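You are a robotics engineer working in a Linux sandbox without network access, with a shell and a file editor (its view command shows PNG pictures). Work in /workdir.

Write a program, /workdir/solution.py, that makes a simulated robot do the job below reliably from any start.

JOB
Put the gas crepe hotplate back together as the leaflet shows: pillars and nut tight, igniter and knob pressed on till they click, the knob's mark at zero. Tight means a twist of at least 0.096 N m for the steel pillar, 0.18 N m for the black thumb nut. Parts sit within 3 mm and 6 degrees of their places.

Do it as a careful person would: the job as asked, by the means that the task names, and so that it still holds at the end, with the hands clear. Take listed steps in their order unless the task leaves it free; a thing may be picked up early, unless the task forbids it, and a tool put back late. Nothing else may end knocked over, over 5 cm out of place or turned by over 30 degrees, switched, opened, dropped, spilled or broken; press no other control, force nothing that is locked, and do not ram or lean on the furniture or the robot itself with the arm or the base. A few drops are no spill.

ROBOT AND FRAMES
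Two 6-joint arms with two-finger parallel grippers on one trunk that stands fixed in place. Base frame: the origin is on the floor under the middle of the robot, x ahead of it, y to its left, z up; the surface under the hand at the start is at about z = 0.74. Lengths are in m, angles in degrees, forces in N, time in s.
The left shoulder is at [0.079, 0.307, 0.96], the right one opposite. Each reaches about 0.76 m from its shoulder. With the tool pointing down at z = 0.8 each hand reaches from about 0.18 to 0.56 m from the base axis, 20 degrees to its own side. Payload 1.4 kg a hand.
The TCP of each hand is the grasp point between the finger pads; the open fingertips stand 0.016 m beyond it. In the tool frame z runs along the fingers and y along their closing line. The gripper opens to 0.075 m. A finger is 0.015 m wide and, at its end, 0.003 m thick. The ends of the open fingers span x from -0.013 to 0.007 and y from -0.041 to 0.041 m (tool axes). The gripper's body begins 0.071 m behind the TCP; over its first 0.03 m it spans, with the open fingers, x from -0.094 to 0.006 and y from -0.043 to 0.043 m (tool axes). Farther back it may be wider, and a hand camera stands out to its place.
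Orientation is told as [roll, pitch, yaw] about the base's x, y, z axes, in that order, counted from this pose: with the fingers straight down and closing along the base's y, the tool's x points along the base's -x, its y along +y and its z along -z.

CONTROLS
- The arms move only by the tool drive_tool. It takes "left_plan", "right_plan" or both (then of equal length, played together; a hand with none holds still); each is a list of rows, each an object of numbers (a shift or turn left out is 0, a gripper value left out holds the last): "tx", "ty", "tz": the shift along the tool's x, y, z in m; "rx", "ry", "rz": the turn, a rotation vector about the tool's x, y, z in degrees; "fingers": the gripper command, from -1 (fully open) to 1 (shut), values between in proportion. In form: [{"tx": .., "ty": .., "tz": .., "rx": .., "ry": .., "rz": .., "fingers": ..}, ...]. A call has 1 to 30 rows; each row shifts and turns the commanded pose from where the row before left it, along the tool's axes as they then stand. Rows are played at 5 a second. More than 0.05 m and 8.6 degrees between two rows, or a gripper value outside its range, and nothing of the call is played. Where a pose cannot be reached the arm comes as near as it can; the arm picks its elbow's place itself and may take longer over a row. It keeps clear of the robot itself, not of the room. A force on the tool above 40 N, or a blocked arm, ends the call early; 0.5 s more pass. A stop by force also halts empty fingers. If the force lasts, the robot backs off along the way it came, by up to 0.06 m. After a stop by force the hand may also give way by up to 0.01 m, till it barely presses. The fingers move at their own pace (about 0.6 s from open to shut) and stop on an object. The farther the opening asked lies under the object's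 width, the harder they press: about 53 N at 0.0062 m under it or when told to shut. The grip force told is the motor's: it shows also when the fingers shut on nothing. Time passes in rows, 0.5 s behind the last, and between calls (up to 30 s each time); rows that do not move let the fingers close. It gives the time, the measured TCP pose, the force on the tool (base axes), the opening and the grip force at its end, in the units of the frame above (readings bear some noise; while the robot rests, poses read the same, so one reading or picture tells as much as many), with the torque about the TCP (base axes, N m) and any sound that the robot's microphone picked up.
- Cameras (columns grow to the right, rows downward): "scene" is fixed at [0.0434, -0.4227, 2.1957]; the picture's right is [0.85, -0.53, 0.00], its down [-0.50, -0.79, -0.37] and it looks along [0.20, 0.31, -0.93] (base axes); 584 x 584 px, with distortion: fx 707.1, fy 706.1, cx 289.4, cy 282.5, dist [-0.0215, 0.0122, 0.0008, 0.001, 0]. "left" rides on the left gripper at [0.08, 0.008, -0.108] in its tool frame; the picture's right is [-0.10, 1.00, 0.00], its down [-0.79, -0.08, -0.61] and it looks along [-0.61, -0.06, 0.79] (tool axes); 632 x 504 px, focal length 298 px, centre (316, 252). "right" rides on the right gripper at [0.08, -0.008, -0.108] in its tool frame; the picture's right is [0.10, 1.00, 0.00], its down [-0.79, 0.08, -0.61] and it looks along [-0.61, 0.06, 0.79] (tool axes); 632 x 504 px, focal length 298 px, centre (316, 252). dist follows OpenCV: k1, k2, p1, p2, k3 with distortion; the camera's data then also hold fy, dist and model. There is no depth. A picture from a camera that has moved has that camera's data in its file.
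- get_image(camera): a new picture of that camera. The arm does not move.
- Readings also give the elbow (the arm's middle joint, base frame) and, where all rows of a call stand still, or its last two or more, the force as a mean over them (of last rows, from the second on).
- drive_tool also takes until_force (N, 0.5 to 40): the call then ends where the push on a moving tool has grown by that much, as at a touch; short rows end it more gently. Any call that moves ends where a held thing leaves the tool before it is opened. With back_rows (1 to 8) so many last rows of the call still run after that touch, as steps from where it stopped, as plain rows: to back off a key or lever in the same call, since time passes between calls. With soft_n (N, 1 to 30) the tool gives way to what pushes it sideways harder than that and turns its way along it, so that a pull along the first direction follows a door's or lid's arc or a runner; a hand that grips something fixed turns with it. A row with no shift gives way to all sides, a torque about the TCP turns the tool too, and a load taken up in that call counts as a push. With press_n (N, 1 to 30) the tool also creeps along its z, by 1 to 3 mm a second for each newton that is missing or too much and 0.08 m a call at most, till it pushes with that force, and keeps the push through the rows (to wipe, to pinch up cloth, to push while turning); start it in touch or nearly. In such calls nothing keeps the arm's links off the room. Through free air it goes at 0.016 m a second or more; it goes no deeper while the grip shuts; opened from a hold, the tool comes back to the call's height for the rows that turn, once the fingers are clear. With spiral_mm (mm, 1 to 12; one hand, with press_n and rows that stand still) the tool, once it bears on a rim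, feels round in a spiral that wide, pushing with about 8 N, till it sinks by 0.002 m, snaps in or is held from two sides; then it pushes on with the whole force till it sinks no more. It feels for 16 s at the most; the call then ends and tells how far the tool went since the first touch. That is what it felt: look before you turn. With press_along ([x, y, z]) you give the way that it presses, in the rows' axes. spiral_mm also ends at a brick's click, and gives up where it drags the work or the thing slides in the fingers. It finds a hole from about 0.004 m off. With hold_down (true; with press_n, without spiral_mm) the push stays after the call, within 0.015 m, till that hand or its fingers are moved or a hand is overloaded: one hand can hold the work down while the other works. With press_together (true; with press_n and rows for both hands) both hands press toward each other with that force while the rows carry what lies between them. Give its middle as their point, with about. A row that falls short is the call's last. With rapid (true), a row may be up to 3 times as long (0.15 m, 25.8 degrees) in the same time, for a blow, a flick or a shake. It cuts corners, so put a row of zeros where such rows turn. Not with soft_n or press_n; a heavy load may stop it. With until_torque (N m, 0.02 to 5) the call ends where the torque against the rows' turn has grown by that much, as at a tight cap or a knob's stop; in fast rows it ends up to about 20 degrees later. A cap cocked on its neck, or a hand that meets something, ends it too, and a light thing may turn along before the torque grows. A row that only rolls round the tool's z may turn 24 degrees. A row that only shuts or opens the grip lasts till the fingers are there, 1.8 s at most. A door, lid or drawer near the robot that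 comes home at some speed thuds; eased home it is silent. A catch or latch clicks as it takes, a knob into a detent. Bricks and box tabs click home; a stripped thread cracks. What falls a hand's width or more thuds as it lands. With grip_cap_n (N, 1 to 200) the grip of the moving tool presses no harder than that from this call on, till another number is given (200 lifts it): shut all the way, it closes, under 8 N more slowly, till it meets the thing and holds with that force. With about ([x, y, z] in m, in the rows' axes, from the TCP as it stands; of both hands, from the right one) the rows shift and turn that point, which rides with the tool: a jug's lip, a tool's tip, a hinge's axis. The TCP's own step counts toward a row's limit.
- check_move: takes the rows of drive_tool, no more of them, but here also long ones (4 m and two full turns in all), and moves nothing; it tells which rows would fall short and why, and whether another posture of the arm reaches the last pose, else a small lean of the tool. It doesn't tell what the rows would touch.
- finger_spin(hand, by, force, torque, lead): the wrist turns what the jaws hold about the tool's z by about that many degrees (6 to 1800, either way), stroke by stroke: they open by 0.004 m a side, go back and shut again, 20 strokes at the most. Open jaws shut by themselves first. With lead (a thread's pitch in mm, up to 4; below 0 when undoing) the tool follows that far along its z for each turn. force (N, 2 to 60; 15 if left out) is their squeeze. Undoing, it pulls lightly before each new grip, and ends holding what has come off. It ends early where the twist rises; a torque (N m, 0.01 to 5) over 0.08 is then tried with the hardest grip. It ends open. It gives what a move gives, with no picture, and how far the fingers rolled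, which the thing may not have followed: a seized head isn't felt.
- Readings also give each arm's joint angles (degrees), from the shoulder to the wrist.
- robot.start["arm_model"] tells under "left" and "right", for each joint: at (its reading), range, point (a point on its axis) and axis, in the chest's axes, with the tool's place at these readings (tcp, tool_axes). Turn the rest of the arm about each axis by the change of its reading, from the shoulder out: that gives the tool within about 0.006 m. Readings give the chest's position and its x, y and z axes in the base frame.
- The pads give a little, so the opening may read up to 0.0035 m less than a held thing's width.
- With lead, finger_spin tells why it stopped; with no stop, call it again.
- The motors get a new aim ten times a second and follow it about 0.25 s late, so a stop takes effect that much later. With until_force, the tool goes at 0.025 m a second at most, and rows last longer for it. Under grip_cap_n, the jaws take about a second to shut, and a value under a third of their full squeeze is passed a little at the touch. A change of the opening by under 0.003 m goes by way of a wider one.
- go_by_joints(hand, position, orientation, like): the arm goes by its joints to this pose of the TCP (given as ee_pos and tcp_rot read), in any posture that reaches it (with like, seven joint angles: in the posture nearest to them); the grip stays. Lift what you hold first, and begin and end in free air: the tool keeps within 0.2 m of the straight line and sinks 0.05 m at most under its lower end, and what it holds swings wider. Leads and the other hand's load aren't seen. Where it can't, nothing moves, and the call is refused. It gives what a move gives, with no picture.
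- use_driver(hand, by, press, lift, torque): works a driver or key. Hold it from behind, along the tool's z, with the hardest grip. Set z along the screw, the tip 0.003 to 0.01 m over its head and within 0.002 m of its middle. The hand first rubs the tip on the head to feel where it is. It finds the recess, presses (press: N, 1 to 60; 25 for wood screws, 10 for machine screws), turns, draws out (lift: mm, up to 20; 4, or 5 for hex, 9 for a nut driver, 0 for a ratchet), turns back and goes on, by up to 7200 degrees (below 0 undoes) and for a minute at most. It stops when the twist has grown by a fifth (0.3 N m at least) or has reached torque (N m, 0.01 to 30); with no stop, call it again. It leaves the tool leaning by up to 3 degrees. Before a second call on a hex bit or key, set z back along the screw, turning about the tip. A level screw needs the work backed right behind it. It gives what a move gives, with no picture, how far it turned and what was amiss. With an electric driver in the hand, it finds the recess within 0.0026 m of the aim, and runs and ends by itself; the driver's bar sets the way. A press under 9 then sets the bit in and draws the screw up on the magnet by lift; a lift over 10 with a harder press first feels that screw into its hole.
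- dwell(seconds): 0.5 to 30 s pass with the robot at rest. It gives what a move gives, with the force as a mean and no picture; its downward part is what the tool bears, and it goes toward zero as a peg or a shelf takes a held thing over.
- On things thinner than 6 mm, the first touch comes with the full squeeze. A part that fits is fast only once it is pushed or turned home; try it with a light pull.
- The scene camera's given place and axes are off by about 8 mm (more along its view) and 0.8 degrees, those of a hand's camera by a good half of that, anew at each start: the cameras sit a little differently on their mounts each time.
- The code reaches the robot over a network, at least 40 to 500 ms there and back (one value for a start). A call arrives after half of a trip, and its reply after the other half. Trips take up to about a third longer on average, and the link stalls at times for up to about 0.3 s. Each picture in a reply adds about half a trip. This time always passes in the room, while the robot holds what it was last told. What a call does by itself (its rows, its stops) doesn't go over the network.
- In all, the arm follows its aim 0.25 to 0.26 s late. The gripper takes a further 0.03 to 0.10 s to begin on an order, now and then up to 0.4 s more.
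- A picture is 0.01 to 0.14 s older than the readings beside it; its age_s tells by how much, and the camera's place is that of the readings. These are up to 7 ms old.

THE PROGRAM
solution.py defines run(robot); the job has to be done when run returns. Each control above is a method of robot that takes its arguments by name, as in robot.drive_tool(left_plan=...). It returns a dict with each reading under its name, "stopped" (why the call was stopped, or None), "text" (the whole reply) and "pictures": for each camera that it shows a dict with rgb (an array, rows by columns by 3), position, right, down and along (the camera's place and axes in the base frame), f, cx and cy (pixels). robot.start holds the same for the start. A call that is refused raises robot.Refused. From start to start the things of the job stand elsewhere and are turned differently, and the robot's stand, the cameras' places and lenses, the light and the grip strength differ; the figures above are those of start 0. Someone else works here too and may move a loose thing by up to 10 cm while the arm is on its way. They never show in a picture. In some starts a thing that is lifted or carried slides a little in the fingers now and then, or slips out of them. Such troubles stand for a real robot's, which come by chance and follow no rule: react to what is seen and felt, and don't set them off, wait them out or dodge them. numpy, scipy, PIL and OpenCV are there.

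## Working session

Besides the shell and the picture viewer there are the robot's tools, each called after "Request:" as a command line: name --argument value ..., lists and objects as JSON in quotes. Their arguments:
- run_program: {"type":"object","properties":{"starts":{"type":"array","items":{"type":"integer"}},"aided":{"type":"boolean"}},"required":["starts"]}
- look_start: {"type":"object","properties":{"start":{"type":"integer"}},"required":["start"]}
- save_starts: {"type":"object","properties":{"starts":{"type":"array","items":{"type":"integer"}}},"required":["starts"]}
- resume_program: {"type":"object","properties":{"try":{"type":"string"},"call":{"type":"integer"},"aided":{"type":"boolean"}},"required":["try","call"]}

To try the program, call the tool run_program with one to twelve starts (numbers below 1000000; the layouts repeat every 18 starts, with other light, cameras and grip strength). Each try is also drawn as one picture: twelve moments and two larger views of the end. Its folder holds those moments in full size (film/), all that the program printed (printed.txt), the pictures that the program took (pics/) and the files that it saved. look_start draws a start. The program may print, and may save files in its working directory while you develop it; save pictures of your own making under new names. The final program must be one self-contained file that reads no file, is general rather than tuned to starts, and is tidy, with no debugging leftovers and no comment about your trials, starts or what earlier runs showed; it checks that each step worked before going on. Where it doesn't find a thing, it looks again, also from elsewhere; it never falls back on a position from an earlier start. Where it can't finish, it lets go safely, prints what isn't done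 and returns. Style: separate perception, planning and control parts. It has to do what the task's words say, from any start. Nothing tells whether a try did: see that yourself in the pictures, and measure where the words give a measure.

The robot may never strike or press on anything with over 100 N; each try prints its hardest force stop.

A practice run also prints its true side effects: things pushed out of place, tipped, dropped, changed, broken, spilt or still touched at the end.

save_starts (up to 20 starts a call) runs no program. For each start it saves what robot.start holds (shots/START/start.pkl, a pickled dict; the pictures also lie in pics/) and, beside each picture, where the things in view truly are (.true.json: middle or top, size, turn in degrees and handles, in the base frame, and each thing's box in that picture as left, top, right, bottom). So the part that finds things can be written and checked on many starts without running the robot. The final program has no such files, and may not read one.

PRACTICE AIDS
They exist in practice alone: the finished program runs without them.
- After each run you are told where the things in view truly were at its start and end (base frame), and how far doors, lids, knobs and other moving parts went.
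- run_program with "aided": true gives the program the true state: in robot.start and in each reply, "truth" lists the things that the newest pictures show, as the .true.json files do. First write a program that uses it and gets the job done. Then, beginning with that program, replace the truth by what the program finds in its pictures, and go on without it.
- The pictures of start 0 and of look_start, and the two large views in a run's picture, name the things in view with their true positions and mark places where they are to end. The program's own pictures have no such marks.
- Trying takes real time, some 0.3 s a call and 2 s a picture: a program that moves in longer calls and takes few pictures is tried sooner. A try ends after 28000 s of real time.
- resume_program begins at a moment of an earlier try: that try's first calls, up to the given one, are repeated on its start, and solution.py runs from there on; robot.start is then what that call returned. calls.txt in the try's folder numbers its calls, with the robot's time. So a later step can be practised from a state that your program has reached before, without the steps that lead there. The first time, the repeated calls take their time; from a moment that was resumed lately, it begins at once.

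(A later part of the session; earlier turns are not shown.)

```bash
cd /workdir; cat src/m_motion.py src/k_space.py
```

```text
# ======================================================================================
# Control: moving the arms
# ======================================================================================

ROW_SHIFT, ROW_TURN, ROW_JOINT, ROWS_PER_CALL = 0.045, 8.4, 10.0, 30
ROW_KEYS = ("tx", "ty", "tz", "rx", "ry", "rz")
STIFFNESS = np.radians([80.0, 80.0, 80.0, 10.0, 10.0, 10.0])
DITHER = np.array([0.3, 0.8, -0.7, 0.6, 0.6, 0.5])


class Setback(Exception):
    """A step did not work out; it may be tried again."""


class Short(Setback):
    """An arm did not get as far as it was told to."""


class Blocked(Setback):
    """No free way was found, and nothing has moved."""


def fingers_for(opening):
    return float(np.clip(1 - 2 * opening / MAX_OPENING, -1, 1))


def strain(hand, q, force, point):
    """How far beyond q the joints must aim to exert a force at a point (tool frame), in degrees."""
    here = forward(hand, q).apply(point)
    levers = np.array([forward(hand, q + d).apply(point) - here for d in np.eye(6) * 0.01]) / math.radians(0.01)
    return levers @ force / STIFFNESS


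class Arm:
    """One arm. All poses given to it and told by it are true ones, corrected by the calibration.

    The joints stick within a few tenths of a degree of their aim. A fading dither leaves them in
    the middle of that play, where the readings also tell where the aim is."""

    def __init__(self, robot, hand, calibration):
        self.robot, self.hand, self.calibration = robot, hand, calibration
        self.load, self.drift, self.sounds = None, Pose(), ""
        camera = View(robot.start["pictures"][hand], hand, 0.0).camera
        offset = camera.p - (read_pose(robot.start, hand) @ MOUNT[hand]).p
        self.advance = offset @ camera.R[:, 2]
        self.bias = offset - self.advance * camera.R[:, 2]
        self.absorb(robot.start)
        self.aim = self.q

    def absorb(self, reply):
        self.reply = reply
        self.q = inverse(self.hand, read_pose(reply, self.hand).shifted(self.bias))
        self.opening, self.squeezing = reply[self.hand + "_width"], reply[self.hand + "_gripper_force"] > 5
        self.sounds += str(reply.get("heard", ""))
        return reply

    @property
    def linkage(self):
        return self.calibration.linkage(self.hand, self.drift)

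    @property
    def pose(self):
        return self.linkage.pose(self.q)

    def rows(self, joints, shift=ROW_SHIFT, turn=ROW_TURN):
        """Rows that lead the aim through these joint angles; the aim is taken to follow them."""
        rows = []
        for goal in map(clamped, joints):
            for count in itertools.count(1 + int(np.abs(goal - self.aim).max() / ROW_JOINT)):
                chain = [forward(self.hand, self.aim + (goal - self.aim) * k / count) for k in range(count + 1)]
                steps = [a.inv() @ b for a, b in zip(chain, chain[1:])]
                if all(length(step.p) <= shift and length(vec_of(step.R)) <= turn for step in steps):
                    break
            rows += [dict(zip(ROW_KEYS, map(float, np.r_[step.p, vec_of(step.R)]))) for step in steps]
            self.aim = goal
        return rows

    def play(self, rows, **options):
        for first in range(0, len(rows), ROWS_PER_CALL):
            try:
                reply = self.absorb(self.robot.drive_tool(**{self.hand + "_plan": rows[first:first + ROWS_PER_CALL]}, **options))
            except self.robot.Refused as refusal:
                reply = {"stopped": str(refusal)}
            short = [reply[key] for key in reply if "out of reach" in key]
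            if reply["stopped"] or short:
                self.aim = self.q
                raise (Setback if reply["stopped"] else Short)(f"the {self.hand} arm stopped: {reply['stopped'] or short[0]}")

    def joints(self, poses):
        linkage = self.linkage
        return [self.loaded(linkage.joints(pose)) for pose in poses]

    def loaded(self, q):
        return q if self.load is None else q + strain(self.hand, q, *self.load)

    def move(self, *poses, opening=None, shift=ROW_SHIFT, turn=ROW_TURN, rest=0, **options):
        """Moves through these poses. Before a rest it slows down, so that the arm is not left swinging."""
        joints = self.joints(poses)
        if rest:
            last = joints[-1] - [self.aim, *joints][-2]
            joints[-1:] = [joints[-1] - last * share * 4 / max(np.abs(last).max(), 4) for share in (1.0, 0.35, 0.0)]
        rows = self.rows(joints, shift, turn) + [{} for _ in range(rest)]
        if opening is not None:
            rows[0]["fingers"] = fingers_for(opening)
        self.play(rows, **options)

    @staticmethod
    def steadiness(q):
        """The nearer the elbow is to straight, the less sure are its readings, and the sooner a shake reads as a force."""
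        return np.clip((q[2] - FOREARM_BEND) / 34, 0.3, 1)

    def dither(self, q):
        return DITHER * [1, self.steadiness(q), self.steadiness(q), 1, 1, 1]

    def settle(self, *poses, within=0.9, tries=3, shake=1.0, opening=None, **pace):
        """Moves in free air through these poses and brings the tool exactly to the last."""
        joints = self.joints(poses)
        for attempt in range(tries):
            dither = self.dither(joints[-1]) * shake
            fading = [joints[-1] + dither * size * (-1) ** k for k, size in enumerate(np.linspace(1, 0.25, 8))]
            rows = self.rows(joints, **pace) + self.rows(fading + joints[-1:])
            if opening is not None:
                rows[0]["fingers"], opening = fingers_for(opening), None
            self.play(rows)
            self.aim, joints = self.aim + (self.loaded(self.q) - self.aim) * (0.6 if attempt else 0.9), joints[-1:]
            if length(poses[-1].minus(self.pose) * [1, 1, 0.4, 1, 1, 0.5]) < within:
                break

    def creep(self, *poses, shake=0.6, rest=0, **options):
        """A slow move through close poses; a steady dither keeps the joints from sticking."""
        joints = self.joints(poses)
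        shaken = [q + self.dither(q) * shake * (-1) ** k for k, q in enumerate(joints)]
        self.play(self.rows(shaken + joints[-1:]) + [{} for _ in range(rest)], **options)

    def turn(self, *poses, torque):
        """Turns what the fingers hold through these poses. Tells whether it resisted with this torque."""
        try:
            self.move(*poses, until_torque=torque)
        except Setback as stop:
            dbg("turn stop", str(stop)[22:80])  #DBG
            if self.opening < 0.003 or not any(words in str(stop) for words in ("torque grew", "left the tool")):
                raise
            return True
        return False

    def regrip(self, *poses, opening, force):
        """Opens the fingers, moves through these poses and shuts them again."""
        self.play([{"fingers": fingers_for(opening)}] + self.rows(self.joints(poses)) + [{}, {}, {"fingers": 1.0}], grip_cap_n=force)

    def twist(self, point):  #DBG
        force, moment = (np.array(self.reply[self.hand + key]) for key in ("_wrist_force", "_moment"))  #DBG
        return float((moment + np.cross(self.pose.p - point, force))[2])  #DBG

    def relax(self):
        """Takes all strain off the tool where it is."""
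        self.load = None
        self.play(self.rows([self.q], shift=0.004))

    def grip(self, force):
        with contextlib.suppress(Short):
            self.play([{"fingers": 1.0}], grip_cap_n=force)

    def open(self, opening):
        with contextlib.suppress(Short):
            self.play([{"fingers": fingers_for(opening)}])

    def picture(self):
        """A picture taken at rest. The camera's stated place also shows the small bias that the readings have."""
        earlier = np.full(3, math.inf)
        for retakes_left in (2, 1, 0):
            reply = self.robot.get_image(camera=self.hand)
            self.sounds += str(reply.get("heard", ""))
            view = View(reply["pictures"][self.hand], self.hand, self.opening, self.advance)
            shift = forward(self.hand, view.q).p - forward(self.hand, self.q).p
            repeated = length(shift - earlier) < 0.0004
            if repeated or (length(shift) < 0.0015 and np.abs(view.q - self.q).max() * self.steadiness(self.q) < 0.5):
                self.bias = self.bias + (0.6 if repeated else 0.3) * shift
                break
            dbg("retake", shift * 1000, view.q - self.q)  #DBG
            earlier = shift
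            if retakes_left:
                self.play([{}])
        self.q = view.q
        self.calibration.place_view(view)
        view.camera = self.drift @ view.camera
        return view
# ======================================================================================
# Planning: free space, paths and places to look from
# ======================================================================================

FAR, OWN_MARGIN, LEAST_BEND = 0.03, 0.02, 34.0
SIGHT_LINE = np.array([-math.sin(math.radians(20)), 0.0, math.cos(math.radians(20))])


def finger_balls():
    """Balls (x, y, z, radius) that fill one finger, y counted from its pad."""
    balls = []
    for z, thickness in ((16, 3), (9, 3.6), (1, 4.6), (-9, 6), (-20, 9.5), (-33, 14), (-48, 19), (-64, 23)):
        r = thickness / 2
        front, back = 6 - 0.04 * z - r, -12 - 0.66 * (16 - z) + r
        balls += [(x, r, z, r) for x in np.linspace(back, front, 2 + int((front - back) / max(7, thickness)))]
    return np.array(balls) / 1000


def hand_balls():
    """Balls that fill the gripper's body, its rail, the camera on its bracket and the wrist."""
    balls = [(x, y, z, 18) for x in (-76, -55, -33, -12) for y in (-25, 0, 25) for z in (-89, -115, -140)]
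    balls += [(x, y, -84, 13) for x in (-70, -45, -20, 0) for y in (-52, 52)]
    balls += [(x, y, z, 12) for x, z in ((83, -112), (70, -126)) for y in (-18, -6, 6, 18)]
    balls += [(48, 0, -135, 14), (24, 0, -140, 16), (-44, 0, -170, 40), (-44, 0, -215, 40)]
    return np.array(balls) / 1000


FINGER_BALLS, HAND_BALLS = finger_balls(), hand_balls()


def gripper_balls(opening):
    finger = FINGER_BALLS + [0, opening / 2, 0, 0]
    return np.concatenate([finger, finger * [1, -1, 1, 1], HAND_BALLS])


def load_balls(kind, in_tool):
    """Balls round a held thing, in the tool's frame."""
    if isinstance(kind, Turned):
        points, radius = np.outer(np.linspace(0.005, kind.height - 0.005, 5), UP), kind.radius
    else:
        points, radius = np.array([bearing(a) * r * kind.radius for a in range(0, 360, 12) for r in (0.3, 0.6, 0.95)]), 0.008
    return np.c_[in_tool.apply(points), np.full(len(points), radius)]


def rest_pose(hand):
    yaw = 40 * SIDE[hand]
    return Pose(arm_base(hand) + bearing(yaw) * 0.24 + UP * 0.02, tool_axes(yaw))


# What each hand can meet of the robot itself: the deck, the upper arms, and the other hand at rest.
DECK = Block(*DECK_CORNERS)
OWN_PARTS = {hand: [DECK, Drum(0.1, 0.96, 1.3, rest_pose(OTHER[hand]).p)] + [Drum(0.06, 0.86, 1.3, arm_base(side)) for side in HANDS]
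             for hand in HANDS}


def own_gaps(hand, balls, poses):
    """For each pose, how far these balls are outside the margin that the robot keeps from itself."""
    points = np.array([pose.apply(balls[:, :3]) for pose in poses])
    gaps, near = np.full(len(poses), FAR), points[..., 0].min(1) < 0.4
    if near.any():
        gaps[near] = (np.min([solid.distance(points[near]) for solid in OWN_PARTS[hand]], 0) - balls[:, 3]).min(1) - OWN_MARGIN
    return gaps


def hand_guards(hand, tool):
    """Upright drums round a hand at this pose and round its forearm, as obstacles for the other hand."""
    wrist = tool.apply([-0.044, 0.0, -0.2])
    drums = [(tool.p, 0.035), (tool.apply([-0.045, 0.0, -0.1]), 0.085), (tool.apply([0.07, 0.0, -0.115]), 0.05),
             (wrist, 0.08), (0.6 * wrist + 0.4 * arm_base(hand), 0.08)]
    return [Thing(Kind("hand", [Drum(radius, 0.0, 0.45)]), Pose(point - UP * 0.6 * radius)) for point, radius in drums]


class Space:
    """The table and the things on it, as obstacles, and the hands' poses that have met with trouble."""

    def __init__(self, table, things, shunned=()):
        self.table, self.things, self.shunned = table, list(things), shunned

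    def without(self, *things):
        return Space(self.table, [t for t in self.things if t not in things], self.shunned)

    def troubles(self, hand, pose):
        return sum(who == hand and length(other.p - pose.p) < 0.1 and np.trace(other.R.T @ pose.R) > 2.85 for who, other in self.shunned)

    def gaps(self, balls, poses):
        """For each pose, the least gap of these balls to the things, and that to the table."""
        points = np.array([pose.apply(balls[:, :3]) for pose in poses])
        radii = np.broadcast_to(balls[:, 3], points.shape[:2])
        gaps, above = np.full(radii.shape, FAR), points[..., 2] - radii - self.table
        for thing in self.things:
            if thing.pose.tilt < 45:
                near = ((above < thing.pose.p[2] - self.table + thing.kind.height + thing.kind.radius * thing.pose.tilt / 57 + FAR)
                        & (np.hypot(*np.moveaxis(points[..., :2] - thing.pose.p[:2], -1, 0)) - radii < thing.kind.radius + FAR))
            else:
                near = np.linalg.norm(points - thing.middle, axis=-1) - radii < thing.kind.height + FAR
            if near.any():
                gaps[near] = np.minimum(gaps[near], thing.distance(points[near]) - radii[near])
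        return gaps.min(1), above.min(1)

    def clearance(self, balls, poses):
        return float(np.min(self.gaps(balls, poses)))


def within_reach(linkage, pose, anchor=None):
    """The pose, drawn in as far as the elbow needs and pushed out from the robot's own parts.

    No more is asked of it than holds for the anchor, a pose from which it was raised."""
    hand, balls = linkage.hand, gripper_balls(0.04)
    bend = min(LEAST_BEND, linkage.joints(anchor)[2] - 0.1) if anchor else LEAST_BEND
    gap = min(0.0, own_gaps(hand, balls, [anchor])[0] - 1e-4) if anchor else 0.0
    for _ in range(100):
        if linkage.joints(pose)[2] < bend:
            pose = pose.shifted(unit((arm_base(hand) - pose.p) * [1, 1, 0]) * 0.001)
        elif own_gaps(hand, balls, [pose])[0] < gap:
            pose = pose.shifted([0.002, 0.0, 0.0])
        else:
            break
    return pose


def between(linkage, first, last):
    """Poses along the straight way in joint space."""
    a, b = clamped(linkage.joints(first)), clamped(linkage.joints(last))
    count = 2 + int(np.max(np.abs(b - a) * [1, 1, 1, 0.5, 0.5, 0.3]) / 1.5)
    return [linkage.pose(a + (b - a) * t) for t in np.linspace(0, 1, count)]


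def column(linkage, pose, height, step=0.025):
    """Poses from this one up to a height, as straight as the arm allows."""
    rises = np.linspace(0, height - pose.p[2], 2 + int(max(height - pose.p[2], 0) / step))[1:]
    return [within_reach(linkage, pose.raised(rise), pose if rise < 0.04 else None) for rise in rises if rise > 0.001]


def crossings(linkage, first, last):
    """Ways from one pose to another: the straight one, then ways that swing out from the robot's chest."""
    yield [first, last]
    middle = linkage.pose(clamped((linkage.joints(first) + linkage.joints(last)) / 2))
    for out in (0.05, 0.1) if middle.p[0] < 0.35 else ():
        yield [first, middle.shifted([out, 0.0, 0.0]), last]


def stays_clear(space, balls, poses):
    """Whether the later poses come no nearer to any thing than the first one is, or than is safe."""
    gaps = space.gaps(balls, poses)[0]
    return gaps.min() > min(gaps[0], 0.006) - 0.003


def plan_path(linkage, start, goal, space, balls, margin=0.018):
    """Up, across and down again, at the lowest height that keeps the margins; it halts at the corners. None if there is no way."""
    best, best_room = None, -math.inf
    for height in min(start.p[2], goal.p[2]) + np.arange(0, 0.3, 0.015):
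        up, down = column(linkage, start, height), column(linkage, goal, height)
        if not stays_clear(space, balls, [goal] + down):
            break
        for way in crossings(linkage, ([start] + up)[-1], ([goal] + down)[-1]):
            poses = [pose for a, b in zip(way, way[1:]) for pose in between(linkage, a, b)]
            own, gap = own_gaps(linkage.hand, balls, poses), space.clearance(balls, poses)
            room = min(gap - margin, own.min() - min(own[0], own[-1], 0.0) + 0.003)
            if room > best_room and gap > 0.004:
                best, best_room = up + up[-1:] + way[1:-1] + down[-1:] + down[::-1] + [goal], room
            if room >= 0:
                return best
    return best


def plan_look(linkage, target, distance, space, earlier=(), steep=1.0, floor=0.0, side=None):
    """A tool pose whose camera sees the target from about that distance, unlike the earlier poses, and if it can from a side."""
    hand, balls, options = linkage.hand, gripper_balls(MAX_OPENING), []
    toward, others = heading(target - arm_base(hand)), [linkage.joints(pose) for pose in earlier]
    leans, turns = (range(-40, 45, 10), range(-75, 76, 15)) if side is None else (range(-60, 45, 10), range(-105, 106, 15))
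    for scale, lean, turn in itertools.product((1, 1.25, 1.55, 1.9, 2.4, 3.0), leans, turns):
        R = tool_axes(toward + turn, lean)
        pose = Pose(target - R @ (SIGHT_LINE * distance * scale + MOUNT[hand].p), R)
        q = linkage.joints(pose)
        if joint_margin(q) > 5 and q[2] > LEAST_BEND and pose.p[2] > space.table + floor:
            likeness = max((1 - min(length((q - other) * [1, 1, 1, 1, 1, 0.6]) / 55, 1) for other in others), default=0)
            slant = ((lean + 10) / 50) ** 2 if side is None else (angle_between(-R @ SIGHT_LINE, side) / 30) ** 2
            options.append((2 * math.log(scale) + steep * slant + 0.2 * (turn / 75) ** 2 + 3 * likeness, pose))
    for _, pose in sorted(options, key=lambda option: option[0]):
        sight = np.linspace(pose.apply(MOUNT[hand].p), target + [-0.01, 0.0, 0.0], 20)
        if (own_gaps(hand, balls, [pose])[0] > 0.005 and DECK.distance(sight).min() > 0 and space.clearance(balls, [pose]) > 0.025
                and space.clearance(balls, [pose] + column(linkage, pose, space.table + 0.2)) > 0.015):
            return pose
    return None
```

```bash
cd /workdir; cat src/l_plan.py
```

```text
# ======================================================================================
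# Planning: holds, and the legs by which a part gets to its seat
# ======================================================================================

YAWS = np.arange(0, 360, 10)
STAGING_COST, DRAG_COST, TROUBLE_COST = 2.5, 10.0, 3.0
STROKE_REACH, BODY_SHIFT = 0.705, 0.041
SHIELD_FLARE, LYING_ROOM = 8.0, 0.033

# For each kind: the width between the pads, the height of the fingertips over its foot, and the grip force.
GRIPS = {PILLAR: (0.018, 0.040, 42), IGNITER: (0.016, 0.031, 30), SLEEVE: (0.025, 0.005, 35), NUT: (0.027, 0.0065, 40),
         CAP: (0.0255, 0.004, 35), KNOB: (0.035, 0.006, 35), BURNER: (0.0355, 0.0118, 200), SHIELD: (0.005, 0.006, 200),
         PLATE: (0.005, None, 200), POST: (0.012, 0.022, 200), NOZZLE: (0.024, 0.004, 15)}

# For each kind, over its seat: the top of its peg, and a height that it gets under only by going on.
FITS = {PILLAR: (0.010, 0.0065), IGNITER: (0.012, 0.006), SHIELD: (0.054, 0.009), SLEEVE: (0.0505, 0.004), BURNER: (0.0305, 0.004),
        NUT: (0.012, 0.008), CAP: (0.009, 0.004), PLATE: (0.007, 0.007), KNOB: (0.012, 0.006)}


class Hold:
    """A way to hold a part: the tool's pose in the part's frame, before a turn about the part's axis.

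    A hold that drags has the shut fingers lying on the part's top."""

    def __init__(self, kind, tool, cost=0.0, drags=False):
        self.kind, self.tool, self.cost, self.drags = kind, tool, cost, drags
        self.width, _, self.force = GRIPS[kind]
        self.opening = 0.0 if drags else self.width + (0.014 if kind in (SHIELD, PLATE) else 0.012)

    def at(self, pose, yaw):
        return pose @ Pose(R=rot_z(yaw)) @ self.tool

    @property
    def blindness(self):
        """The cost of seeing a small part from the side, where its distance is hard to tell."""
        slant = angle_between(self.tool.R @ -MOUNT["left"].p, -UP)
        return (max(slant - 64, 0) / 7.5) ** 2 if isinstance(self.kind, Turned) else 0.0

    def way_out(self, pose, yaw):
        """The direction in which the open fingers come off the part."""
        return pose.R @ rot_z(yaw) @ HANDLES[0].R[:, 2] if self.kind is PLATE else UP


def pinch(point, lean, pad):
    """The leaning tool that has a point (x, z) of its pads at this point."""
    R = tool_axes(0, lean)
    return Pose(point - R @ [pad[0], 0.0, pad[1]], R)


def holds_of(kind):
    height = GRIPS[kind][1]
    if kind in (PILLAR, IGNITER):
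        leans = (-120, -110, -100, -90, -55, -50, -45, -40, -20, -10, 0, 10, 20, 30, 37, 44, 50, 55, 60, 65, 70, 90, 100, 110, 120)
        tips = np.interp(np.abs(leans), (70, 90, 100, 120), (0.016, 0.012, 0.012, 0.015))
        return [Hold(kind, pinch(UP * (height + 0.012 * (60 < lean < 80)), lean, (-0.003, tip))) for lean, tip in zip(leans, tips)]
    if kind is POST:
        return [Hold(kind, pinch(UP * height, lean, (-0.003, 0.008))) for lean in (30, 37, 44, 50, 55)]
    if kind is PLATE:
        return [Hold(kind, HANDLES[0] @ Pose(R=rot_z(turn)) @ pinch(np.array([HANDLE_LEG, 0, -0.031]), lean, (-0.002, 0.0165)),
                     abs(lean - 20) / 30) for turn in (0, 180) for lean in (5, 15, 25, 35, 45)]
    corners = [(lean, (-0.003 + 0.007 * np.clip(lean / 30, -1, 1), 0.017)) for lean in (-38, -30, -20, -10, 0, 10, 20, 30, 37, 44, 50, 54)]
    if kind is SHIELD:
        walls = [Pose([0.0, side * 0.077, height], rot_x(-side * SHIELD_FLARE)) for side in (-1, 1)]
        return [Hold(kind, wall @ pinch(np.zeros(3), lean, pad)) for lean, pad in corners for wall in walls]
    across = [pinch(UP * kind.height / 2, lean, (-0.003, 0.012)) for lean in (-105, -90, 90, 105) if kind in (SLEEVE, NUT, CAP, KNOB)]
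    upended = [kind.end_for_end @ pinch(np.array([-0.003, 0.0, height]), lean, (0.004, 0.017)) for lean in (37, 44, 50) if kind in TWO_ENDED]
    return [Hold(kind, tool) for tool in [pinch(UP * height, lean, pad) for lean, pad in corners] + across + upended]


def drags_of(kind):
    """The shut fingers, hooked over the far edge of a part's top or into its bore: this reaches farther than any pinch."""
    edge, top = (HUB_RADIUS, HUB_TOP) if kind is BURNER else (kind.profile[-1][0], kind.height)
    hooks = [(edge, 0.007, 0.0), (edge, 0.003, 4.0)] + [(0.006, 0.0, 12.0)] * (kind in (SLEEVE, BURNER))
    holds = []
    for (far, overhang, cost), lean, roll in itertools.product(hooks, (42, 48, 53, 57, 60, 63, 65), (-90, 90)):
        R = tool_axes(0, lean) @ rot_z(roll)
        underside = [-0.003, -math.copysign(0.0037, R[2, 1]), 0.016 - overhang / math.sin(math.radians(lean))]
        holds.append(Hold(kind, Pose([far, 0.0, top] - R @ underside, R), cost, drags=True))
    return holds


HOLDS = {kind: holds_of(kind) for kind in GRIPS}
DRAGS = {kind: drags_of(kind) for kind in (SLEEVE, BURNER, NUT, CAP, KNOB)}


def tool_costs(linkage, tools, balls, space, rises=(0.0, 0.02, 0.045), lift=0.015):
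    """How awkward it is to bring the tool down to each pose, the last lift of the way straight; infinite where it cannot be done.

    An elbow that is nearly straight is dear, because the motors then sense forces that are not there."""
    leans = np.array([angle_between(tool.R[:, 2], -UP) for tool in tools])
    margins = np.array([joint_margin(linkage.joints(tool)) if lean < 72 else 0 for tool, lean in zip(tools, leans)])
    costs, good = np.full(len(tools), math.inf), np.nonzero(margins > 1.5)[0]
    if len(good):
        tools = [tools[k] for k in good]
        lifted = np.array([linkage.joints(tool.raised(lift)) for tool in tools])
        margins = np.minimum(margins[good], [joint_margin(q) for q in lifted])
        bends = np.minimum(lifted[:, 2], [linkage.joints(tool)[2] for tool in tools])
        gap, floor = (np.reshape(gaps, (len(good), -1)).min(1) for gaps in space.gaps(balls, [t.raised(z) for t in tools for z in rises]))
        low = np.array([space.table + 0.008 - (tool.apply(HAND_BALLS[:, :3])[:, 2] - HAND_BALLS[:, 3]).min() for tool in tools])
        own = own_gaps(linkage.hand, balls, tools)
        terms = [leans[good] / 35, (14 - margins) / 9, (LEAST_BEND + 3 - bends) / 3, (0.008 - gap) / 0.004, low / 0.004, (0.012 - own) / 0.008]
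        total = np.sum(np.maximum(terms, 0) ** 2, 0) + [TROUBLE_COST * space.troubles(linkage.hand, tool) for tool in tools]
        costs[good] = np.where((gap > 0.001) & (floor > 0.0012) & (margins > 0.8) & (own > -0.004), total, math.inf)
    return costs


def levelled(pose):
    """The pose of a lying round part, rolled so that its y axis is level."""
    y = unit(np.cross(UP, pose.R[:, 2]))
    return Pose(pose.p, np.c_[np.cross(y, pose.R[:, 2]), y, pose.R[:, 2]]) if pose.lies else pose


def hold_costs(linkage, holds, pose, space, lift=0.015):
    """The cost of each hold, at each yaw, on a part with this pose."""
    kind, costs = holds[0].kind, np.full((len(holds), len(YAWS)), math.inf)
    step = 180 if pose.lies or kind in (PLATE, NOZZLE) else 60 if kind is BURNER and not holds[0].drags else 10
    if length((pose.p - arm_base(linkage.hand))[:2]) < 0.77 + kind.radius:
        for row, hold in enumerate(holds):
            tools = [hold.at(pose, yaw) for yaw in YAWS[::step // 10]]
            costs[row, ::step // 10] = hold.cost + tool_costs(linkage, tools, gripper_balls(hold.opening), space, lift=lift)
    return costs


class Leg:
    """One carry of a part by one hand, to its seat or to a stop on the table."""

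    def __init__(self, hand, thing, hold, yaw, goal, cost):
        self.hand, self.thing, self.hold, self.yaw, self.goal, self.cost, self.final = hand, thing, hold, yaw, goal, cost, False


def steps_of(thing):
    """How many of the yaws it takes till a part looks the same again; a fallen knob's mark is not known."""
    return max(1, thing.kind.repeat // 10) if thing.pose.tilt < 45 else 1


def best_leg(hand, thing, goal, first, second):
    """The leg by the cheapest hold that suits the tables of costs at both of its ends."""
    period = steps_of(thing)
    first, second = (costs.reshape(len(costs), -1, period) for costs in (first, second))
    total = first.min(1) + second.min(1)
    row, offset = np.unravel_index(np.argmin(total), total.shape)
    pick, place = (YAWS[np.argmin(costs[row, :, offset]) * period + offset] for costs in (first, second))
    return Leg(hand, thing, HOLDS[thing.kind][row], pick, goal @ Pose(R=rot_z(place - pick)), total[row, offset])


def free_spots(radius, space, border, hands, count):
    """Places on the table, well apart, where a part can be left between two legs."""
    points = np.array([(x, y, space.table) for x in np.arange(0.26, 0.72, 0.02) for y in np.arange(-0.7, 0.7, 0.02)])
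    room = np.min([thing.distance(points + UP * 0.004) for thing in space.things], 0) - radius
    room = np.minimum(room, [depth_within(border, point) - radius for point in points])
    reach = np.max([np.linalg.norm((points - arm_base(hand))[:, :2], axis=1) for hand in hands], 0)
    worth = np.where((room > 0.012) & (reach < 0.68), np.minimum(room, 0.06) - 0.25 * np.abs(reach - 0.45), -math.inf)
    spots = []
    while len(spots) < count and np.isfinite(worth.max()):
        spots.append(points[np.argmax(worth)])
        worth[np.linalg.norm(points - spots[-1], axis=1) < 0.05] = -math.inf
    return spots


def plan_put_down(linkage, kind, in_tool, opening, space, border):
    """A free place on the table for a held part, standing if that can be done; None if there is none."""
    standing = [Pose(spot, rot_z(yaw)) for spot in free_spots(kind.radius, space, border, [linkage.hand], 24) for yaw in YAWS]
    lying = [laid(kind, spot, yaw) @ Pose(R=rot_z(roll)) for spot in free_spots(LYING_ROOM, space, border, [linkage.hand], 4)
             for yaw in YAWS[::3] for roll in YAWS if isinstance(kind, Turned)]
    for poses in filter(None, (standing, lying)):
        costs = tool_costs(linkage, [pose @ in_tool.inv() for pose in poses], gripper_balls(opening), space)
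        if np.isfinite(costs.min()):
            return poses[int(np.argmin(costs))]
    return None


class Route:
    """The ways in which one part can get from where it is to a seat."""

    def __init__(self, linkages, thing, seat, space, border):
        thing.pose = levelled(thing.pose)
        self.linkages, self.thing, self.seat, self.space, self.border = linkages, thing, seat, space.without(thing), border
        self.picks = {hand: self.costs(hand, thing.pose) for hand in HANDS}
        self.places = {hand: self.costs(hand, seat, FITS[thing.kind][0] + 0.005) + self.sight_costs(hand) for hand in HANDS}

    def sight_costs(self, hand):
        """What each hold costs in sight at the seat.

        The plate is watched by the other hand, so its handle on that side is dearer; with the knob, the camera must stay off the plate."""
        kind, seat = self.thing.kind, self.seat
        costs = np.array([[hold.blindness] for hold in HOLDS[kind]])
        if kind not in (PLATE, KNOB):
            return costs
        tools = [[hold.at(seat, yaw) for yaw in YAWS] for hold in HOLDS[kind]]
        if kind is PLATE:
            return 6.0 * np.array([[SIDE[hand] * (tool.p - seat.p)[1] < 0 for tool in row] for row in tools])
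        outward = np.array([[(seat.inv() @ tool @ MOUNT[hand]).p[0] for tool in row] for row in tools])
        return costs + (np.maximum(0.045 - outward, 0) / 0.025) ** 2

    def costs(self, hand, pose, lift=0.015):
        return hold_costs(self.linkages[hand], HOLDS[self.thing.kind], pose, self.space, lift)

    def direct(self):
        for hand in HANDS:
            leg = best_leg(hand, self.thing, self.seat, self.picks[hand], self.places[hand])
            leg.final = True
            if self.thing.kind is KNOB and self.thing.pose.tilt > 45:
                leg.cost = math.inf
            yield leg

    def staged(self, first, second):
        """Legs that stand the part on the table, from where the second hand takes it on."""
        thing = self.thing
        for spot in free_spots(thing.kind.radius, self.space, self.border, (first, second), 8):
            stops = {hand: self.costs(hand, Pose(spot)) for hand in {first, second}}
            for steps in range(steps_of(thing)):
                there, onward = (np.roll(stops[hand], -steps, 1) for hand in (first, second))
                leg = best_leg(first, thing, Pose(spot, rot_z(10 * steps)), self.picks[first], there)
                leg.cost += STAGING_COST + best_leg(second, thing, self.seat, onward, self.places[second]).cost
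                yield leg

    def relaid(self, hand):
        """Legs that lay a fallen part on its side elsewhere, from where it can be stood up."""
        thing, kind = self.thing, self.thing.kind
        spots = free_spots(LYING_ROOM, self.space, self.border, [hand], 8)
        standing = np.min([self.costs(hand, Pose(spot)) for spot in spots] or [self.places[hand]], 0)
        for spot, turn in itertools.product(spots, range(0, 360, 30)):
            pose = laid(kind, spot, turn)
            there = self.costs(hand, pose)
            leg = best_leg(hand, thing, pose, self.picks[hand], there)
            leg.cost += 2 * STAGING_COST + best_leg(hand, thing, pose, there, standing).cost
            yield leg

    def dragged(self, hand):
        """Legs that draw a far part nearer."""
        thing, linkage, holds = self.thing, self.linkages[hand], DRAGS[self.thing.kind]
        inward = (arm_base(hand) - thing.pose.p)[:2]
        first = hold_costs(linkage, holds, thing.pose, self.space) if length(inward) > 0.68 else np.full(1, math.inf)
        for turn, way in itertools.product((0, -25, 25), (0.055, 0.03)) if np.isfinite(first.min()) else ():
            goal = thing.pose.shifted(bearing(heading(inward) + turn) * way)
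            lane = np.linspace(thing.pose.p, goal.p, 6)[1:] + UP * 0.005
            if all(other.distance(lane).min() > thing.kind.radius + 0.004 for other in self.space.things):
                total = np.max([first] + [hold_costs(linkage, holds, thing.pose.blend(goal, share), self.space) for share in (0.5, 1.0)], 0)
                total += (wrap(YAWS + thing.pose.yaw - heading(-inward) - turn) / 8) ** 2
                row, column = np.unravel_index(np.argmin(total), total.shape)
                yield Leg(hand, thing, holds[row], YAWS[column], goal, DRAG_COST + total[row, column] / 4 + abs(turn) / 20 - 20 * way)

    def first_leg(self):
        """The first leg of the cheapest way, or None."""
        thing, legs = self.thing, list(self.direct())

        def dearer_than(cost):
            return min(leg.cost for leg in legs) > cost

        for first, second in itertools.product(HANDS, HANDS):
            if dearer_than(self.picks[first].min() + self.places[second].min() + STAGING_COST + 1):
                legs += self.staged(first, second)
        if np.isfinite(min(costs.min() for costs in self.places.values())):
            for hand in HANDS:
                if thing.pose.tilt > 45 and dearer_than(self.picks[hand].min() + 2 * STAGING_COST + 6):
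                    legs += self.relaid(hand)
            if thing.pose.tilt < 45 and thing.kind in DRAGS and min(costs.min() for costs in self.picks.values()) > 6:
                legs += self.dragged(nearest_hand(thing.pose.p))
        best = min(legs, key=lambda leg: leg.cost)
        return best if np.isfinite(best.cost) else None


def plan_stroke(linkage, kind, pose, space):
    """The hold with the widest free swing about a part's axis: its worth, itself, and the yaws at which its strokes begin and end."""
    options = []
    for hold in HOLDS[kind]:
        balls = gripper_balls(hold.opening)
        costs = tool_costs(linkage, [hold.at(pose, yaw) for yaw in range(0, 360, 5)], balls, space, (0.0,), 0.005)
        free = costs < min(costs.min() + 1.6, 1e9)
        for start in np.nonzero(free & ~np.roll(free, 1))[0]:
            run = int(np.argmin(np.roll(free, -start))) - 1
            middle, half = 5 * start + 2.5 * run, min(2.5 * run, 100)
            if run > 2:
                options.append((math.log(half) - 0.25 * costs.min() - 0.06 * hold.blindness, hold, middle + half, middle - half))
    return max(options, key=lambda option: option[0], default=None)


def reach_to(point):
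    return min(length((point - arm_base(hand))[:2]) for hand in HANDS)


def plan_body_shift(linkages, body, space):
    """The leg that slides the body, by its post, so that its farthest stud can be worked on; None if there is no need or way."""
    stud = max(((body @ seat).p for seat in SEATS[PILLAR]), key=reach_to)
    if reach_to(stud) < STROKE_REACH:
        return None
    rim = body.apply(np.concatenate([solid.corners for solid in BODY.solids[1:5]]) * [1, 1, 0] + UP * 0.01)
    others = [thing for thing in space.things if thing.kind is not BODY]
    shifts = [bearing(a) * BODY_SHIFT * share for a in range(130, 231, 5) for share in (1.0, 0.85, 0.7)]
    post = Thing(POST, body.raised(PAN_FLOOR))
    post.seat = Pose(UP * PAN_FLOOR)
    for shift in sorted(shifts, key=lambda shift: reach_to(stud + shift)):
        if all(other.distance(rim + shift * share).min() > 0.005 for other in others for share in (0.5, 0.75, 1.0)):
            hand = nearest_hand(stud + shift)
            costs = hold_costs(linkages[hand], HOLDS[POST], post.pose, space) + np.abs(wrap(YAWS + body.yaw - heading(-shift))) / 20
            row, column = np.unravel_index(np.argmin(costs), costs.shape)
            if np.isfinite(costs[row, column]):
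                return Leg(hand, post, HOLDS[POST][row], YAWS[column], post.pose.shifted(shift), costs[row, column])
    return None


def plan_burner_turn(linkages, burner, turn, space):
    """The leg that turns the seated burner by so many degrees, held across one of its nozzles; None if there is no way."""
    legs = []
    for hand, point in itertools.product(HANDS, NOZZLES):
        spoke = Pose(point, rot_z(heading(point)))
        nozzle, goal = Thing(NOZZLE, burner.pose @ spoke), burner.pose @ Pose(R=rot_z(turn)) @ spoke
        nozzle.seat = burner.seat @ spoke
        costs = sum(hold_costs(linkages[hand], HOLDS[NOZZLE], pose, space.without(burner)) for pose in (nozzle.pose, goal))
        row, column = np.unravel_index(np.argmin(costs), costs.shape)
        legs.append(Leg(hand, nozzle, HOLDS[NOZZLE][row], YAWS[column], goal, costs[row, column]))
    return min((leg for leg in legs if np.isfinite(leg.cost)), key=lambda leg: leg.cost, default=None)


class Hunt:
    """Where a hidden peg may be, given the covariance (square mm) of the aim and the places at which a part did not go on."""

    OFFSETS = np.array([(x, y, 0.0) for x in np.arange(-7, 7.1, 0.4) for y in np.arange(-7, 7.1, 0.4)]) / 1000

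    def __init__(self, covariance):
        offsets = self.OFFSETS[:, :2] * 1000
        self.belief = (1 + (offsets @ np.linalg.inv(covariance) * offsets).sum(1) / 3) ** -2.5

    def nearness(self, offset):
        return np.exp(-(np.linalg.norm(self.OFFSETS - offset, axis=1) / 0.0011) ** 3)

    def next_after(self, miss):
        self.belief *= 1 - 0.85 * self.nearness(miss)
        return max(self.OFFSETS, key=lambda offset: self.belief @ self.nearness(offset))
```

```bash
cd /workdir; cat src/p_bench.py
```

```text
# ======================================================================================
# Control: the work bench, its calibration and the survey of the table
# ======================================================================================

# Points that the survey looks at, in the body's frame; y is counted toward the looking hand's side.
SURVEY = [(-0.2, 0.06), (-0.21, 0.2), (-0.23, 0.33), (-0.23, 0.46), (-0.17, 0.52), (-0.13, 0.42), (-0.14, 0.28),
          (0.04, 0.46), (0.2, 0.36), (0.1, 0.24), (0.2, 0.1)]
INVENTORY = [LEAFLET, PLATE, SHIELD, BURNER, BOARD, SLEEVE, KNOB, NUT, IGNITER] + [PILLAR] * 3 + [CAP] * 6
SURE_MERIT = 0.4


class Bench:
    """The robot with all that it knows of the table."""

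    def __init__(self, robot):
        self.robot, self.calibration = robot, Calibration()
        self.arms = {hand: Arm(robot, hand, self.calibration) for hand in HANDS}
        self.things, self.shunned, self.wood, self.border, self.busy = [], [], {}, None, None
        self.guards, self.body_checked = [], False

    @property
    def table(self):
        return self.calibration.table

    @property
    def arm(self):
        """The arm that is at work."""
        return self.arms[self.busy]

    @property
    def linkages(self):
        return {hand: self.calibration.linkage(hand) for hand in HANDS}

    @property
    def space(self):
        known = self.calibration.body_slot is not None
        return Space(self.table, self.things + self.guards + ([Thing(BODY, self.calibration.body)] if known else []), self.shunned)

    def take_arm(self, hand):
        """The arm to work with; the other one goes to rest first."""
        if self.busy != hand:
            self.park(OTHER[hand])
            self.busy = hand
        return self.arms[hand]

    def park(self, hand):
        arm, self.busy = self.arms[hand], hand
        try:
            self.travel(arm, rest_pose(hand))
        except (Short, Blocked):
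            self.travel(arm, Pose([0.36, 0.3 * SIDE[hand], 0.98], TOOL_DOWN))
            self.travel(arm, rest_pose(hand))

    def path(self, arm, goal, opening=0.0, grasp=None):
        """A free way for the hand, and what it holds, from where it is to the goal."""
        arm.drift = Pose()
        balls, space = gripper_balls(max(arm.opening, opening)), self.space
        if grasp:
            balls, space = np.r_[balls, load_balls(grasp.thing.kind, grasp.in_tool)], space.without(grasp.thing)
        way = plan_path(arm.linkage, arm.pose, within_reach(arm.linkage, goal), space, balls)
        if way is None:
            raise Blocked(f"the {arm.hand} hand has no free way")
        return way

    def travel(self, arm, goal, opening=None, **options):
        arm.move(*self.path(arm, goal, opening or 0.0), opening=opening, **options)

    def sight(self, arm, view, held=None, slack=0.0, learn=False):
        """Matches a view with the body, which makes the arm's moves nearby exact. Tells whether it did."""
        clear = view.clear.copy()
        for thing in self.things:
            if thing is held or (thing.pose.p[2] > self.table + 0.03 and thing.kind is not SHIELD):
                thing.blot_out(view)
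        matched = self.calibration.sight_body(view, learn, slack) or self.calibration.sight_body(view, False, slack, 4.0)
        if matched:
            arm.drift = view.camera @ (self.calibration.linkage(arm.hand).pose(view.q) @ view.mount).inv()
        view.clear = clear
        return matched

    def neighbours(self, thing):
        """The things that may hide a part of this one."""
        return [other for other in self.space.things if other is not thing
                and length((other.middle - thing.middle)[:2]) < thing.kind.radius + other.kind.radius + 0.08]

    def surroundings(self, thing, view):
        """The neighbours of a thing; those that look like it are blotted out of the view."""
        others = self.neighbours(thing)
        for other in others:
            if other.kind is thing.kind:
                other.blot_out(view)
        return others

    def seated(self, kind):
        return next((thing for thing in self.things if thing.kind is kind and thing.seat is not None), None)

    def look_at(self, hand, target, distance, earlier=None, **wishes):
        """A picture of the target, from another side than the earlier poses, to which it adds its own."""
        earlier = [] if earlier is None else earlier
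        pose = plan_look(self.calibration.linkage(hand), target, distance, self.space, earlier, **wishes)
        if pose is None:
            return None
        arm = self.take_arm(hand)
        earlier.append(pose)
        try:
            self.travel(arm, pose, opening=MAX_OPENING, rest=2)
        except Short as short:
            dbg("!! look", short, pose.p)  #DBG
            arm.play([{"fingers": -1.0}, {}])
        except Blocked:
            dbg("!! look blocked", pose.p)  #DBG
            return None
        return arm.picture()

    @contextlib.contextmanager
    def lookout(self):
        """Lends the idle arm, posted where it sees the body past the busy hand, or None if there is no such place."""
        busy, idle, body = self.busy, OTHER[self.busy], self.calibration.body
        self.guards, self.busy = hand_guards(busy, self.arm.pose), idle
        try:
            try:
                view = self.look_at(idle, body.apply([-0.08, 0.0, 0.07]), 0.26, floor=0.15, side=body.R @ [-0.6, 0.45 * SIDE[idle], 1.0])
                yield self.arms[idle] if view else None
            finally:
                self.park(idle)
        finally:
            self.guards, self.busy = [], busy

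    def spot_body(self, views):
        for x, y in ((0.45, 0.05), (0.45, -0.1), (0.6, 0.2), (0.6, -0.2), (0.35, 0.3), (0.35, -0.3), (0.65, 0.0)):
            body = find_body(views, self.table)
            if body is not None:
                return body
            view = self.look_at("left" if y > 0 else "right", np.array([x, y, self.table]), 0.36, floor=0.18)
            views = [view] if view else []
        raise Setback("the hotplate's body was not found")

    def calibrate(self, hand, rough):
        """Views of the body from several sides tell the arm's errors and the body's place."""
        calibration, poses, views = self.calibration, [], []
        for count in (5, 2, 2):
            fresh = [self.look_at(hand, rough.apply([-0.03, 0.0, 0.05]), 0.24, poses, steep=0.3, floor=0.15) for _ in range(count)]
            fresh = [view for view in fresh if view]
            if fresh and not views:
                calibration.learn_mount(fresh)
            if not self.wood:
                calibration.put_body(find_body(fresh[:2], self.table) or rough, 15, 6)
            views += fresh
            if calibration.learn_views(views):
                dbg("calibrate", hand, len(views), calibration.arm_state(hand))  #DBG
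                return views
        raise Setback(f"the {hand} camera could not be matched with the hotplate's body")

    def sweep(self, hand, shift=0.0):
        """Pictures of this hand's half of the table."""
        poses = []
        targets = [self.calibration.body.apply([x + shift, (y - shift) * SIDE[hand], 0.0]) for x, y in SURVEY]
        views = [self.look_at(hand, target, 0.28, poses, steep=2.0, floor=0.15) for target in targets]
        return [view for view in views if view]

    def chart(self, views, middle, reach, known, make=Chart):
        for view in views:
            dye(self.calibration.place_view(view), self.wood[view.hand])
        return make(views, self.table, middle, np.array(reach), [Thing(BODY, self.calibration.body), *known], self.border)

    def survey(self):
        """Calibrates both arms and finds all things; it looks again at what is doubtful or missing."""
        self.calibration.reset()
        self.things, self.wood, self.border = [], {}, None
        rough, views = self.spot_body([arm.picture() for arm in self.arms.values()]), []
        for hand in HANDS:
            fresh = self.calibrate(hand, rough)
            rough = self.calibration.body
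            fresh += self.sweep(hand)
            self.wood[hand] = wood_tint(fresh)
            views += fresh
        for shift in (0.04, -0.03, None):
            chart = self.chart(views, rough.p, (0.36, 0.66), [])
            self.things, self.border = chart.find(INVENTORY), chart.border
            doubtful = [thing for thing in self.things if thing.merit < SURE_MERIT and isinstance(thing.kind, Turned)]
            dbg("chart", len(self.things), [thing.kind.name for thing in doubtful].__repr__())  #DBG
            if shift is None or (len(self.things) == len(INVENTORY) and not doubtful):
                break
            for thing in sorted(doubtful, key=lambda thing: thing.middle[1]):
                views += self.close_views(thing.middle, 2)
            if len(self.things) < len(INVENTORY):
                views += [view for hand in HANDS for view in self.sweep(hand, shift)]
        for thing in self.things:
            if thing.pose.lies:
                self.examine(thing)

    def close_views(self, point, count, distance=0.22, floor=0.1):
        hand, poses = nearest_hand(point), []
        return [view for view in (self.look_at(hand, point, distance, poses, floor=floor) for _ in range(count)) if view]

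    def examine(self, thing):
        """Looks at a part that may have fallen from several sides, to learn just how it rests."""
        along = unit(thing.pose.R[:, 2] * [1, 1, 0]) if thing.pose.lies else bearing(0)
        sides = [UP + along, UP * 2 + np.cross(UP, along), UP - along, UP * 2 - np.cross(UP, along)]
        views = [self.look_at(nearest_hand(thing.middle), thing.middle, 0.2, floor=0.04, side=side) for side in sides]
        if any(views):
            thing.pose = orient_thing(thing, [view for view in views if view], self.neighbours(thing)).pose
            for view in filter(None, views): dbg("examine", tru(self, thing), thing.pose.tilt, view=view, things=[thing])  #DBG

    def locate_body(self, hand, shift=3.0, turn=2.0):
        """Measures the body's place anew; it has likely moved by no more than shift mm and turn degrees."""
        calibration, earlier, fitted = self.calibration, self.calibration.body_slot, 0
        riders = [(thing, calibration.body.inv() @ thing.pose) for thing in self.things if thing.pose.p[2] > self.table + 0.03]
        calibration.loosen_body(shift, turn)
        for attempt in range(3):
            poses, views, fitted = [], [], 0
            while len(views) - fitted < 3 and fitted < 3:
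                views.append(self.look_at(hand, calibration.body.apply([-0.05, 0.0, 0.05]), 0.24, poses, steep=0.3, floor=0.15))
                fitted += bool(views[-1]) and self.sight(self.arms[hand], views[-1], learn=True)
            dbg("body", fitted, len(views), calibration.body.p * 1000, calibration.body.yaw)  #DBG
            if fitted < 2 and attempt < 2:
                calibration.put_body(self.spot_body([view for view in views if view]), 15, 6)
            elif fitted < 2:
                calibration.body_slot = earlier
            for thing, place in riders:
                thing.pose = calibration.body @ place
            if fitted >= 2:
                self.body_checked = True
                return
            hand = nearest_hand(calibration.body.p)
        raise Setback("the hotplate's body is not where it was")

    def search_near(self, kind, spot, views):
        """Looks round a spot for a thing that stands on the table, and then for one that has fallen anyhow."""
        spot, floor = np.r_[spot[:2], self.table], 0.14 if isinstance(kind, Turned) else 0.21
        for reach in (0.13, 0.22):
            views += self.close_views(spot, 3, 0.16 + reach, floor)
            for found in self.chart(views, spot, [reach + kind.radius] * 2, self.things).find([kind]):
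                if found.merit > SURE_MERIT + 0.1 * (kind is not PILLAR):
                    return found
        for toward in (90, 170, 190, 270, 0):
            views += self.close_views(spot + bearing(toward) * (0.06 + kind.radius), 1, 0.28, floor)
        heap = self.chart(views, spot, [0.24 + kind.radius] * 2, self.things, Heap)
        guesses = heap.guesses(kind)
        for _ in range(3):
            if guesses:
                guess, *others = guesses
                guesses = [other for other in others if length(other.middle - guess.middle) > 0.02]
                fresh = self.close_views(guess.middle, 4, 0.2 + kind.radius, floor)
                found, share = fit_fallen(guess, fresh, self.space.things, self.table) if len(fresh) > 1 else (None, 0.0)
                if found: dbg("confirm", found.middle * 1000, found.pose.tilt, share, tru(self, found), view=fresh[0], things=[found])  #DBG
                if share > 0.36 and heap.possible(found):
                    return found
        return None

    def find_anew(self, thing):
        self.things.remove(thing)
        return self.search(thing.kind, thing.middle)

    def search(self, kind, spot=None):
        """Looks for a missing thing round the spot where it was last, and then all over the table."""
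        views = []
        found = None if spot is None else self.search_near(kind, spot, views)
        for shift in (0.0, 0.04):
            if not found:
                views += [view for hand in HANDS for view in self.sweep(hand, shift)]
                found = next(iter(self.chart(views, self.calibration.body.p, (0.36, 0.66), self.things).find([kind])), None)
        if not found:
            raise Setback(f"a {kind.name} is not to be found")
        dbg("search", kind.name, len(views), found.pose.p * 1000, found.pose.tilt, tru(self, found))  #DBG
        self.things.append(found)
        if found.pose.tilt > 45 or kind in TWO_ENDED:
            self.examine(found)
        return found
```

```bash
cd /workdir/dev; cat f.sh; ls ../runs | tail -14; ./f.sh 211 330 420 '' 230 | head -90
```

```text
#!/bin/bash
# f.sh start a b [exclude] [width]
d=$(ls -d /workdir/runs/*_start$1 | tail -1)
awk -v a=$2 -v b=$3 '$1>=a && $1<=b' $d/trace.txt | grep -vE "^[0-9]* [0-9]*s (turn stop|examine|zzz$4)" | sed -E 's/ +/ /g; s/\[ /[/g; s/ \]/]/g' | cut -c1-${5:-140}
023_start196
023_start197
024_start200
024_start201
024_start202
024_start203
024_start204
024_start205
024_start206
024_start207
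024_start208
024_start209
024_start210
024_start211
330 834s pressed [-0.3 -0.6 7.4 -0.2 -0. -0.] 
331 837s dab [-1.2 1.2] [-0.6 0.6] [0.1 0.6 7.7] 
332 838s pressed [0. 0.4 7.5 0.1 -0.2 -0.1] 
333 841s dab [-2.7 0.9] [-1.8 0.2] [-1.3 0.8 7.7] 
334 843s pressed [-2.1 0.2 7.2 0. -0.2 -0.1] 
335 846s dab [1. 1.3] [1.8 0.6] [1.5 1.9 7.6] 
336 848s pressed [1. 0.5 7.1 0.1 0.1 -0.2] 
337 851s dab [-1.4 1.8] [-1. 1.] [-1. 2.3 7.9] 
338 852s pressed [-1.1 0.9 7.3 0. 0.1 -0.1] 
339 855s dab [1.9 1.] [2.2 0.2] [3.9 0.8 6.6] 
341 859s lower -4.4 [2.1 -0.1 -1.9 0.1 -0.6 -0.4] 
342 861s lower -10.9 [2.4 -0.8 -3.9 0.2 -0.5 -0.1] 
343 862s bear [2. -0.7 -3.9 0. -0.3 -0.1] 
343 862s pressed [3.9 0.3 -3.9 0. -0.3 -0.1] 
344 864s press 4 [4.2 -1.1 -4.4 0.1 -0.5 -0.2] 
345 866s press 6 [3.4 -0.3 -5.3 0. -0.7 -0.4] 
346 868s press 9 [2.1 -1.5 -6.5 -0.2 -0.4 -0.2] 
347 869s press 12 [2.3 -1.4 -6.9 -0.3 -0.3 -0.1] 
348 871s press 15 [1.7 -1.4 -8.1 -0.4 -0.1 -0.3] 
349 872s press 19 [0.9 -2. -9.1 -0.8 -0.1 -0.2] 
350 876s !! a white igniter does not click home 
353 884s in hand 0.75|0.75/34 [0.2 0.1 0.1 0.1 -0.3 -0.] apart 0.0 rise 0.1 #34
355 887s in hand 0.77|0.77/34 [0.1 0. -0. 0.1 -0.1 -0.] apart 0.0 rise -0.0 #35
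358 895s over [1.9 -0.3 6.2 -0.1 -0.3 0.] q [-21.2 44.4 84.8 36.4 80.3 -39.1] 
359 897s lower -2.8 [0.8 -0.7 -1.1 -0.2 0.1 -0.1] 
360 899s lower -10.1 [0.8 0.2 -4.7 -0.1 -0.1 -0.] 
361 901s bear [0.1 0. -4.9 -0.2 0.1 0.1] 
370 916s body 3 3 [541.9 -90.8 743.2] 1.4997493484272582 
370 916s == white igniter right True cost 1.8 lean 10/10 [480. -460. 742.3] 
372 922s watch 0.93/60 [-1.1 -2.5 0.3 -0.1 0.3 -0.] tru [-0.4 -4.3 -0.1] T0 Y165 z0 #36
375 928s watch 0.95/58 [-0.7 0.2 -0. -0.1 0.2 -0.] tru [-1. -4.1 -0.2] T0 Y165 z0 #37
378 938s down [0.4 -0.1 0.8 -0.2 0. -0.1] q [-15.3 64.2 52.2 67.2 94.8 -43.2] 
379 938s centre 0.90/58 [-0.8 -0.4 0. -0.2 0.1 -0.] #38
380 939s grip 14.5 29.2 
381 939s in hand 0.88|0.88/29 [-0.7 0.4 -0.1 0.1 0.3 -0.] apart 0.0 rise -0.1 #39
382 941s lifted [-0.1 0.3 -4.6 -0. 0.2 0.] [-5.6, 2.2, -1.2] 
385 949s in hand 0.80|0.80/29 [-0.1 -0.1 -0.1 -0.1 0.1 -0.] apart 0.0 rise -0.1 #40
385 949s sight True drift [-3.4 -1.1 -1.7 -0.1 -0.5 -0.1] part [37.1 15.6 29.5 3.4 -8.7 -0.2] tru [1.1 -0.4 0.6] T10 Y136 z67 
386 951s !! the right arm stopped: row 2 (row 2: joint 4 at its end (1 is at the shoulder); short by 0.006 m and 3.0 degrees) 
387 952s !! the right arm stopped: row 1 (row 1: joint 4 at its end (1 is at the shoulder); short by 0.018 m and 0.0 degrees) 
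388 953s !! the right arm stopped: row 1 (row 1: joint 4 at its end (1 is at the shoulder); short by 0.018 m and 0.0 degrees) 
389 954s !! the right arm stopped: row 1 (row 1: joint 4 at its end (1 is at the shoulder); short by 0.018 m and 0.0 degrees) 
390 955s !! the right arm stopped: row 1 (row 1: joint 4 at its end (1 is at the shoulder); short by 0.017 m and 0.0 degrees) 
390 955s !! GIVE UP 
391 956s !! recover Short('the right arm stopped: row 1 (row 1: joint 4 at its end (1 is at the shoulder); short by 0.016 m and 0.0 degrees)') 
392 958s !! look the right arm stopped: row 1 (row 1: joint 4 at its end (1 is at the shoulder); short by 0.019 m and 0.0 degrees) [0.5 -0.3 1.] 
395 961s !! look the right arm stopped: row 1 (row 1: joint 4 at its end (1 is at the shoulder); short by 0.01 m and 0.0 degrees) [0.4 -0.3 1.] 
398 963s !! look the right arm stopped: row 1 (row 1: joint 4 at its end (1 is at the shoulder); short by 0.012 m and 0.0 degrees) [0.5 -0.2 1.] 
400 964s search blue drip shield 3 [601. -334.3 743.2] 0.0 tru [0.6 -0.2 0.] T0 Y-86 z0 
400 964s == blue drip shield right True cost 1.1 lean 8/8 [601. -334.3 743.2] 
401 967s !! the right arm stopped: row 1 (row 1: joint 4 at its end (1 is at the shoulder); short by 0.014 m and 0.0 degrees) 
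404 970s !! the right arm stopped: row 2 (row 2: joint 4 at its end (1 is at the shoulder); short by 0.011 m and 1.0 degrees) 
407 973s !! the right arm stopped: row 1 (row 1: joint 4 at its end (1 is at the shoulder); short by 0.003 m and 0.0 degrees) 
410 976s !! the right arm stopped: row 2 (row 2: joint 4 at its end (1 is at the shoulder); short by 0.012 m and 1.0 degrees) 
413 979s !! the right arm stopped: row 1 (row 1: joint 4 at its end (1 is at the shoulder); short by 0.003 m and 0.0 degrees) 
416 982s !! the right arm stopped: row 2 (row 2: joint 4 at its end (1 is at the shoulder); short by 0.012 m and 1.0 degrees) 
416 982s !! GIVE UP 
416 982s Traceback (most recent call last):
```

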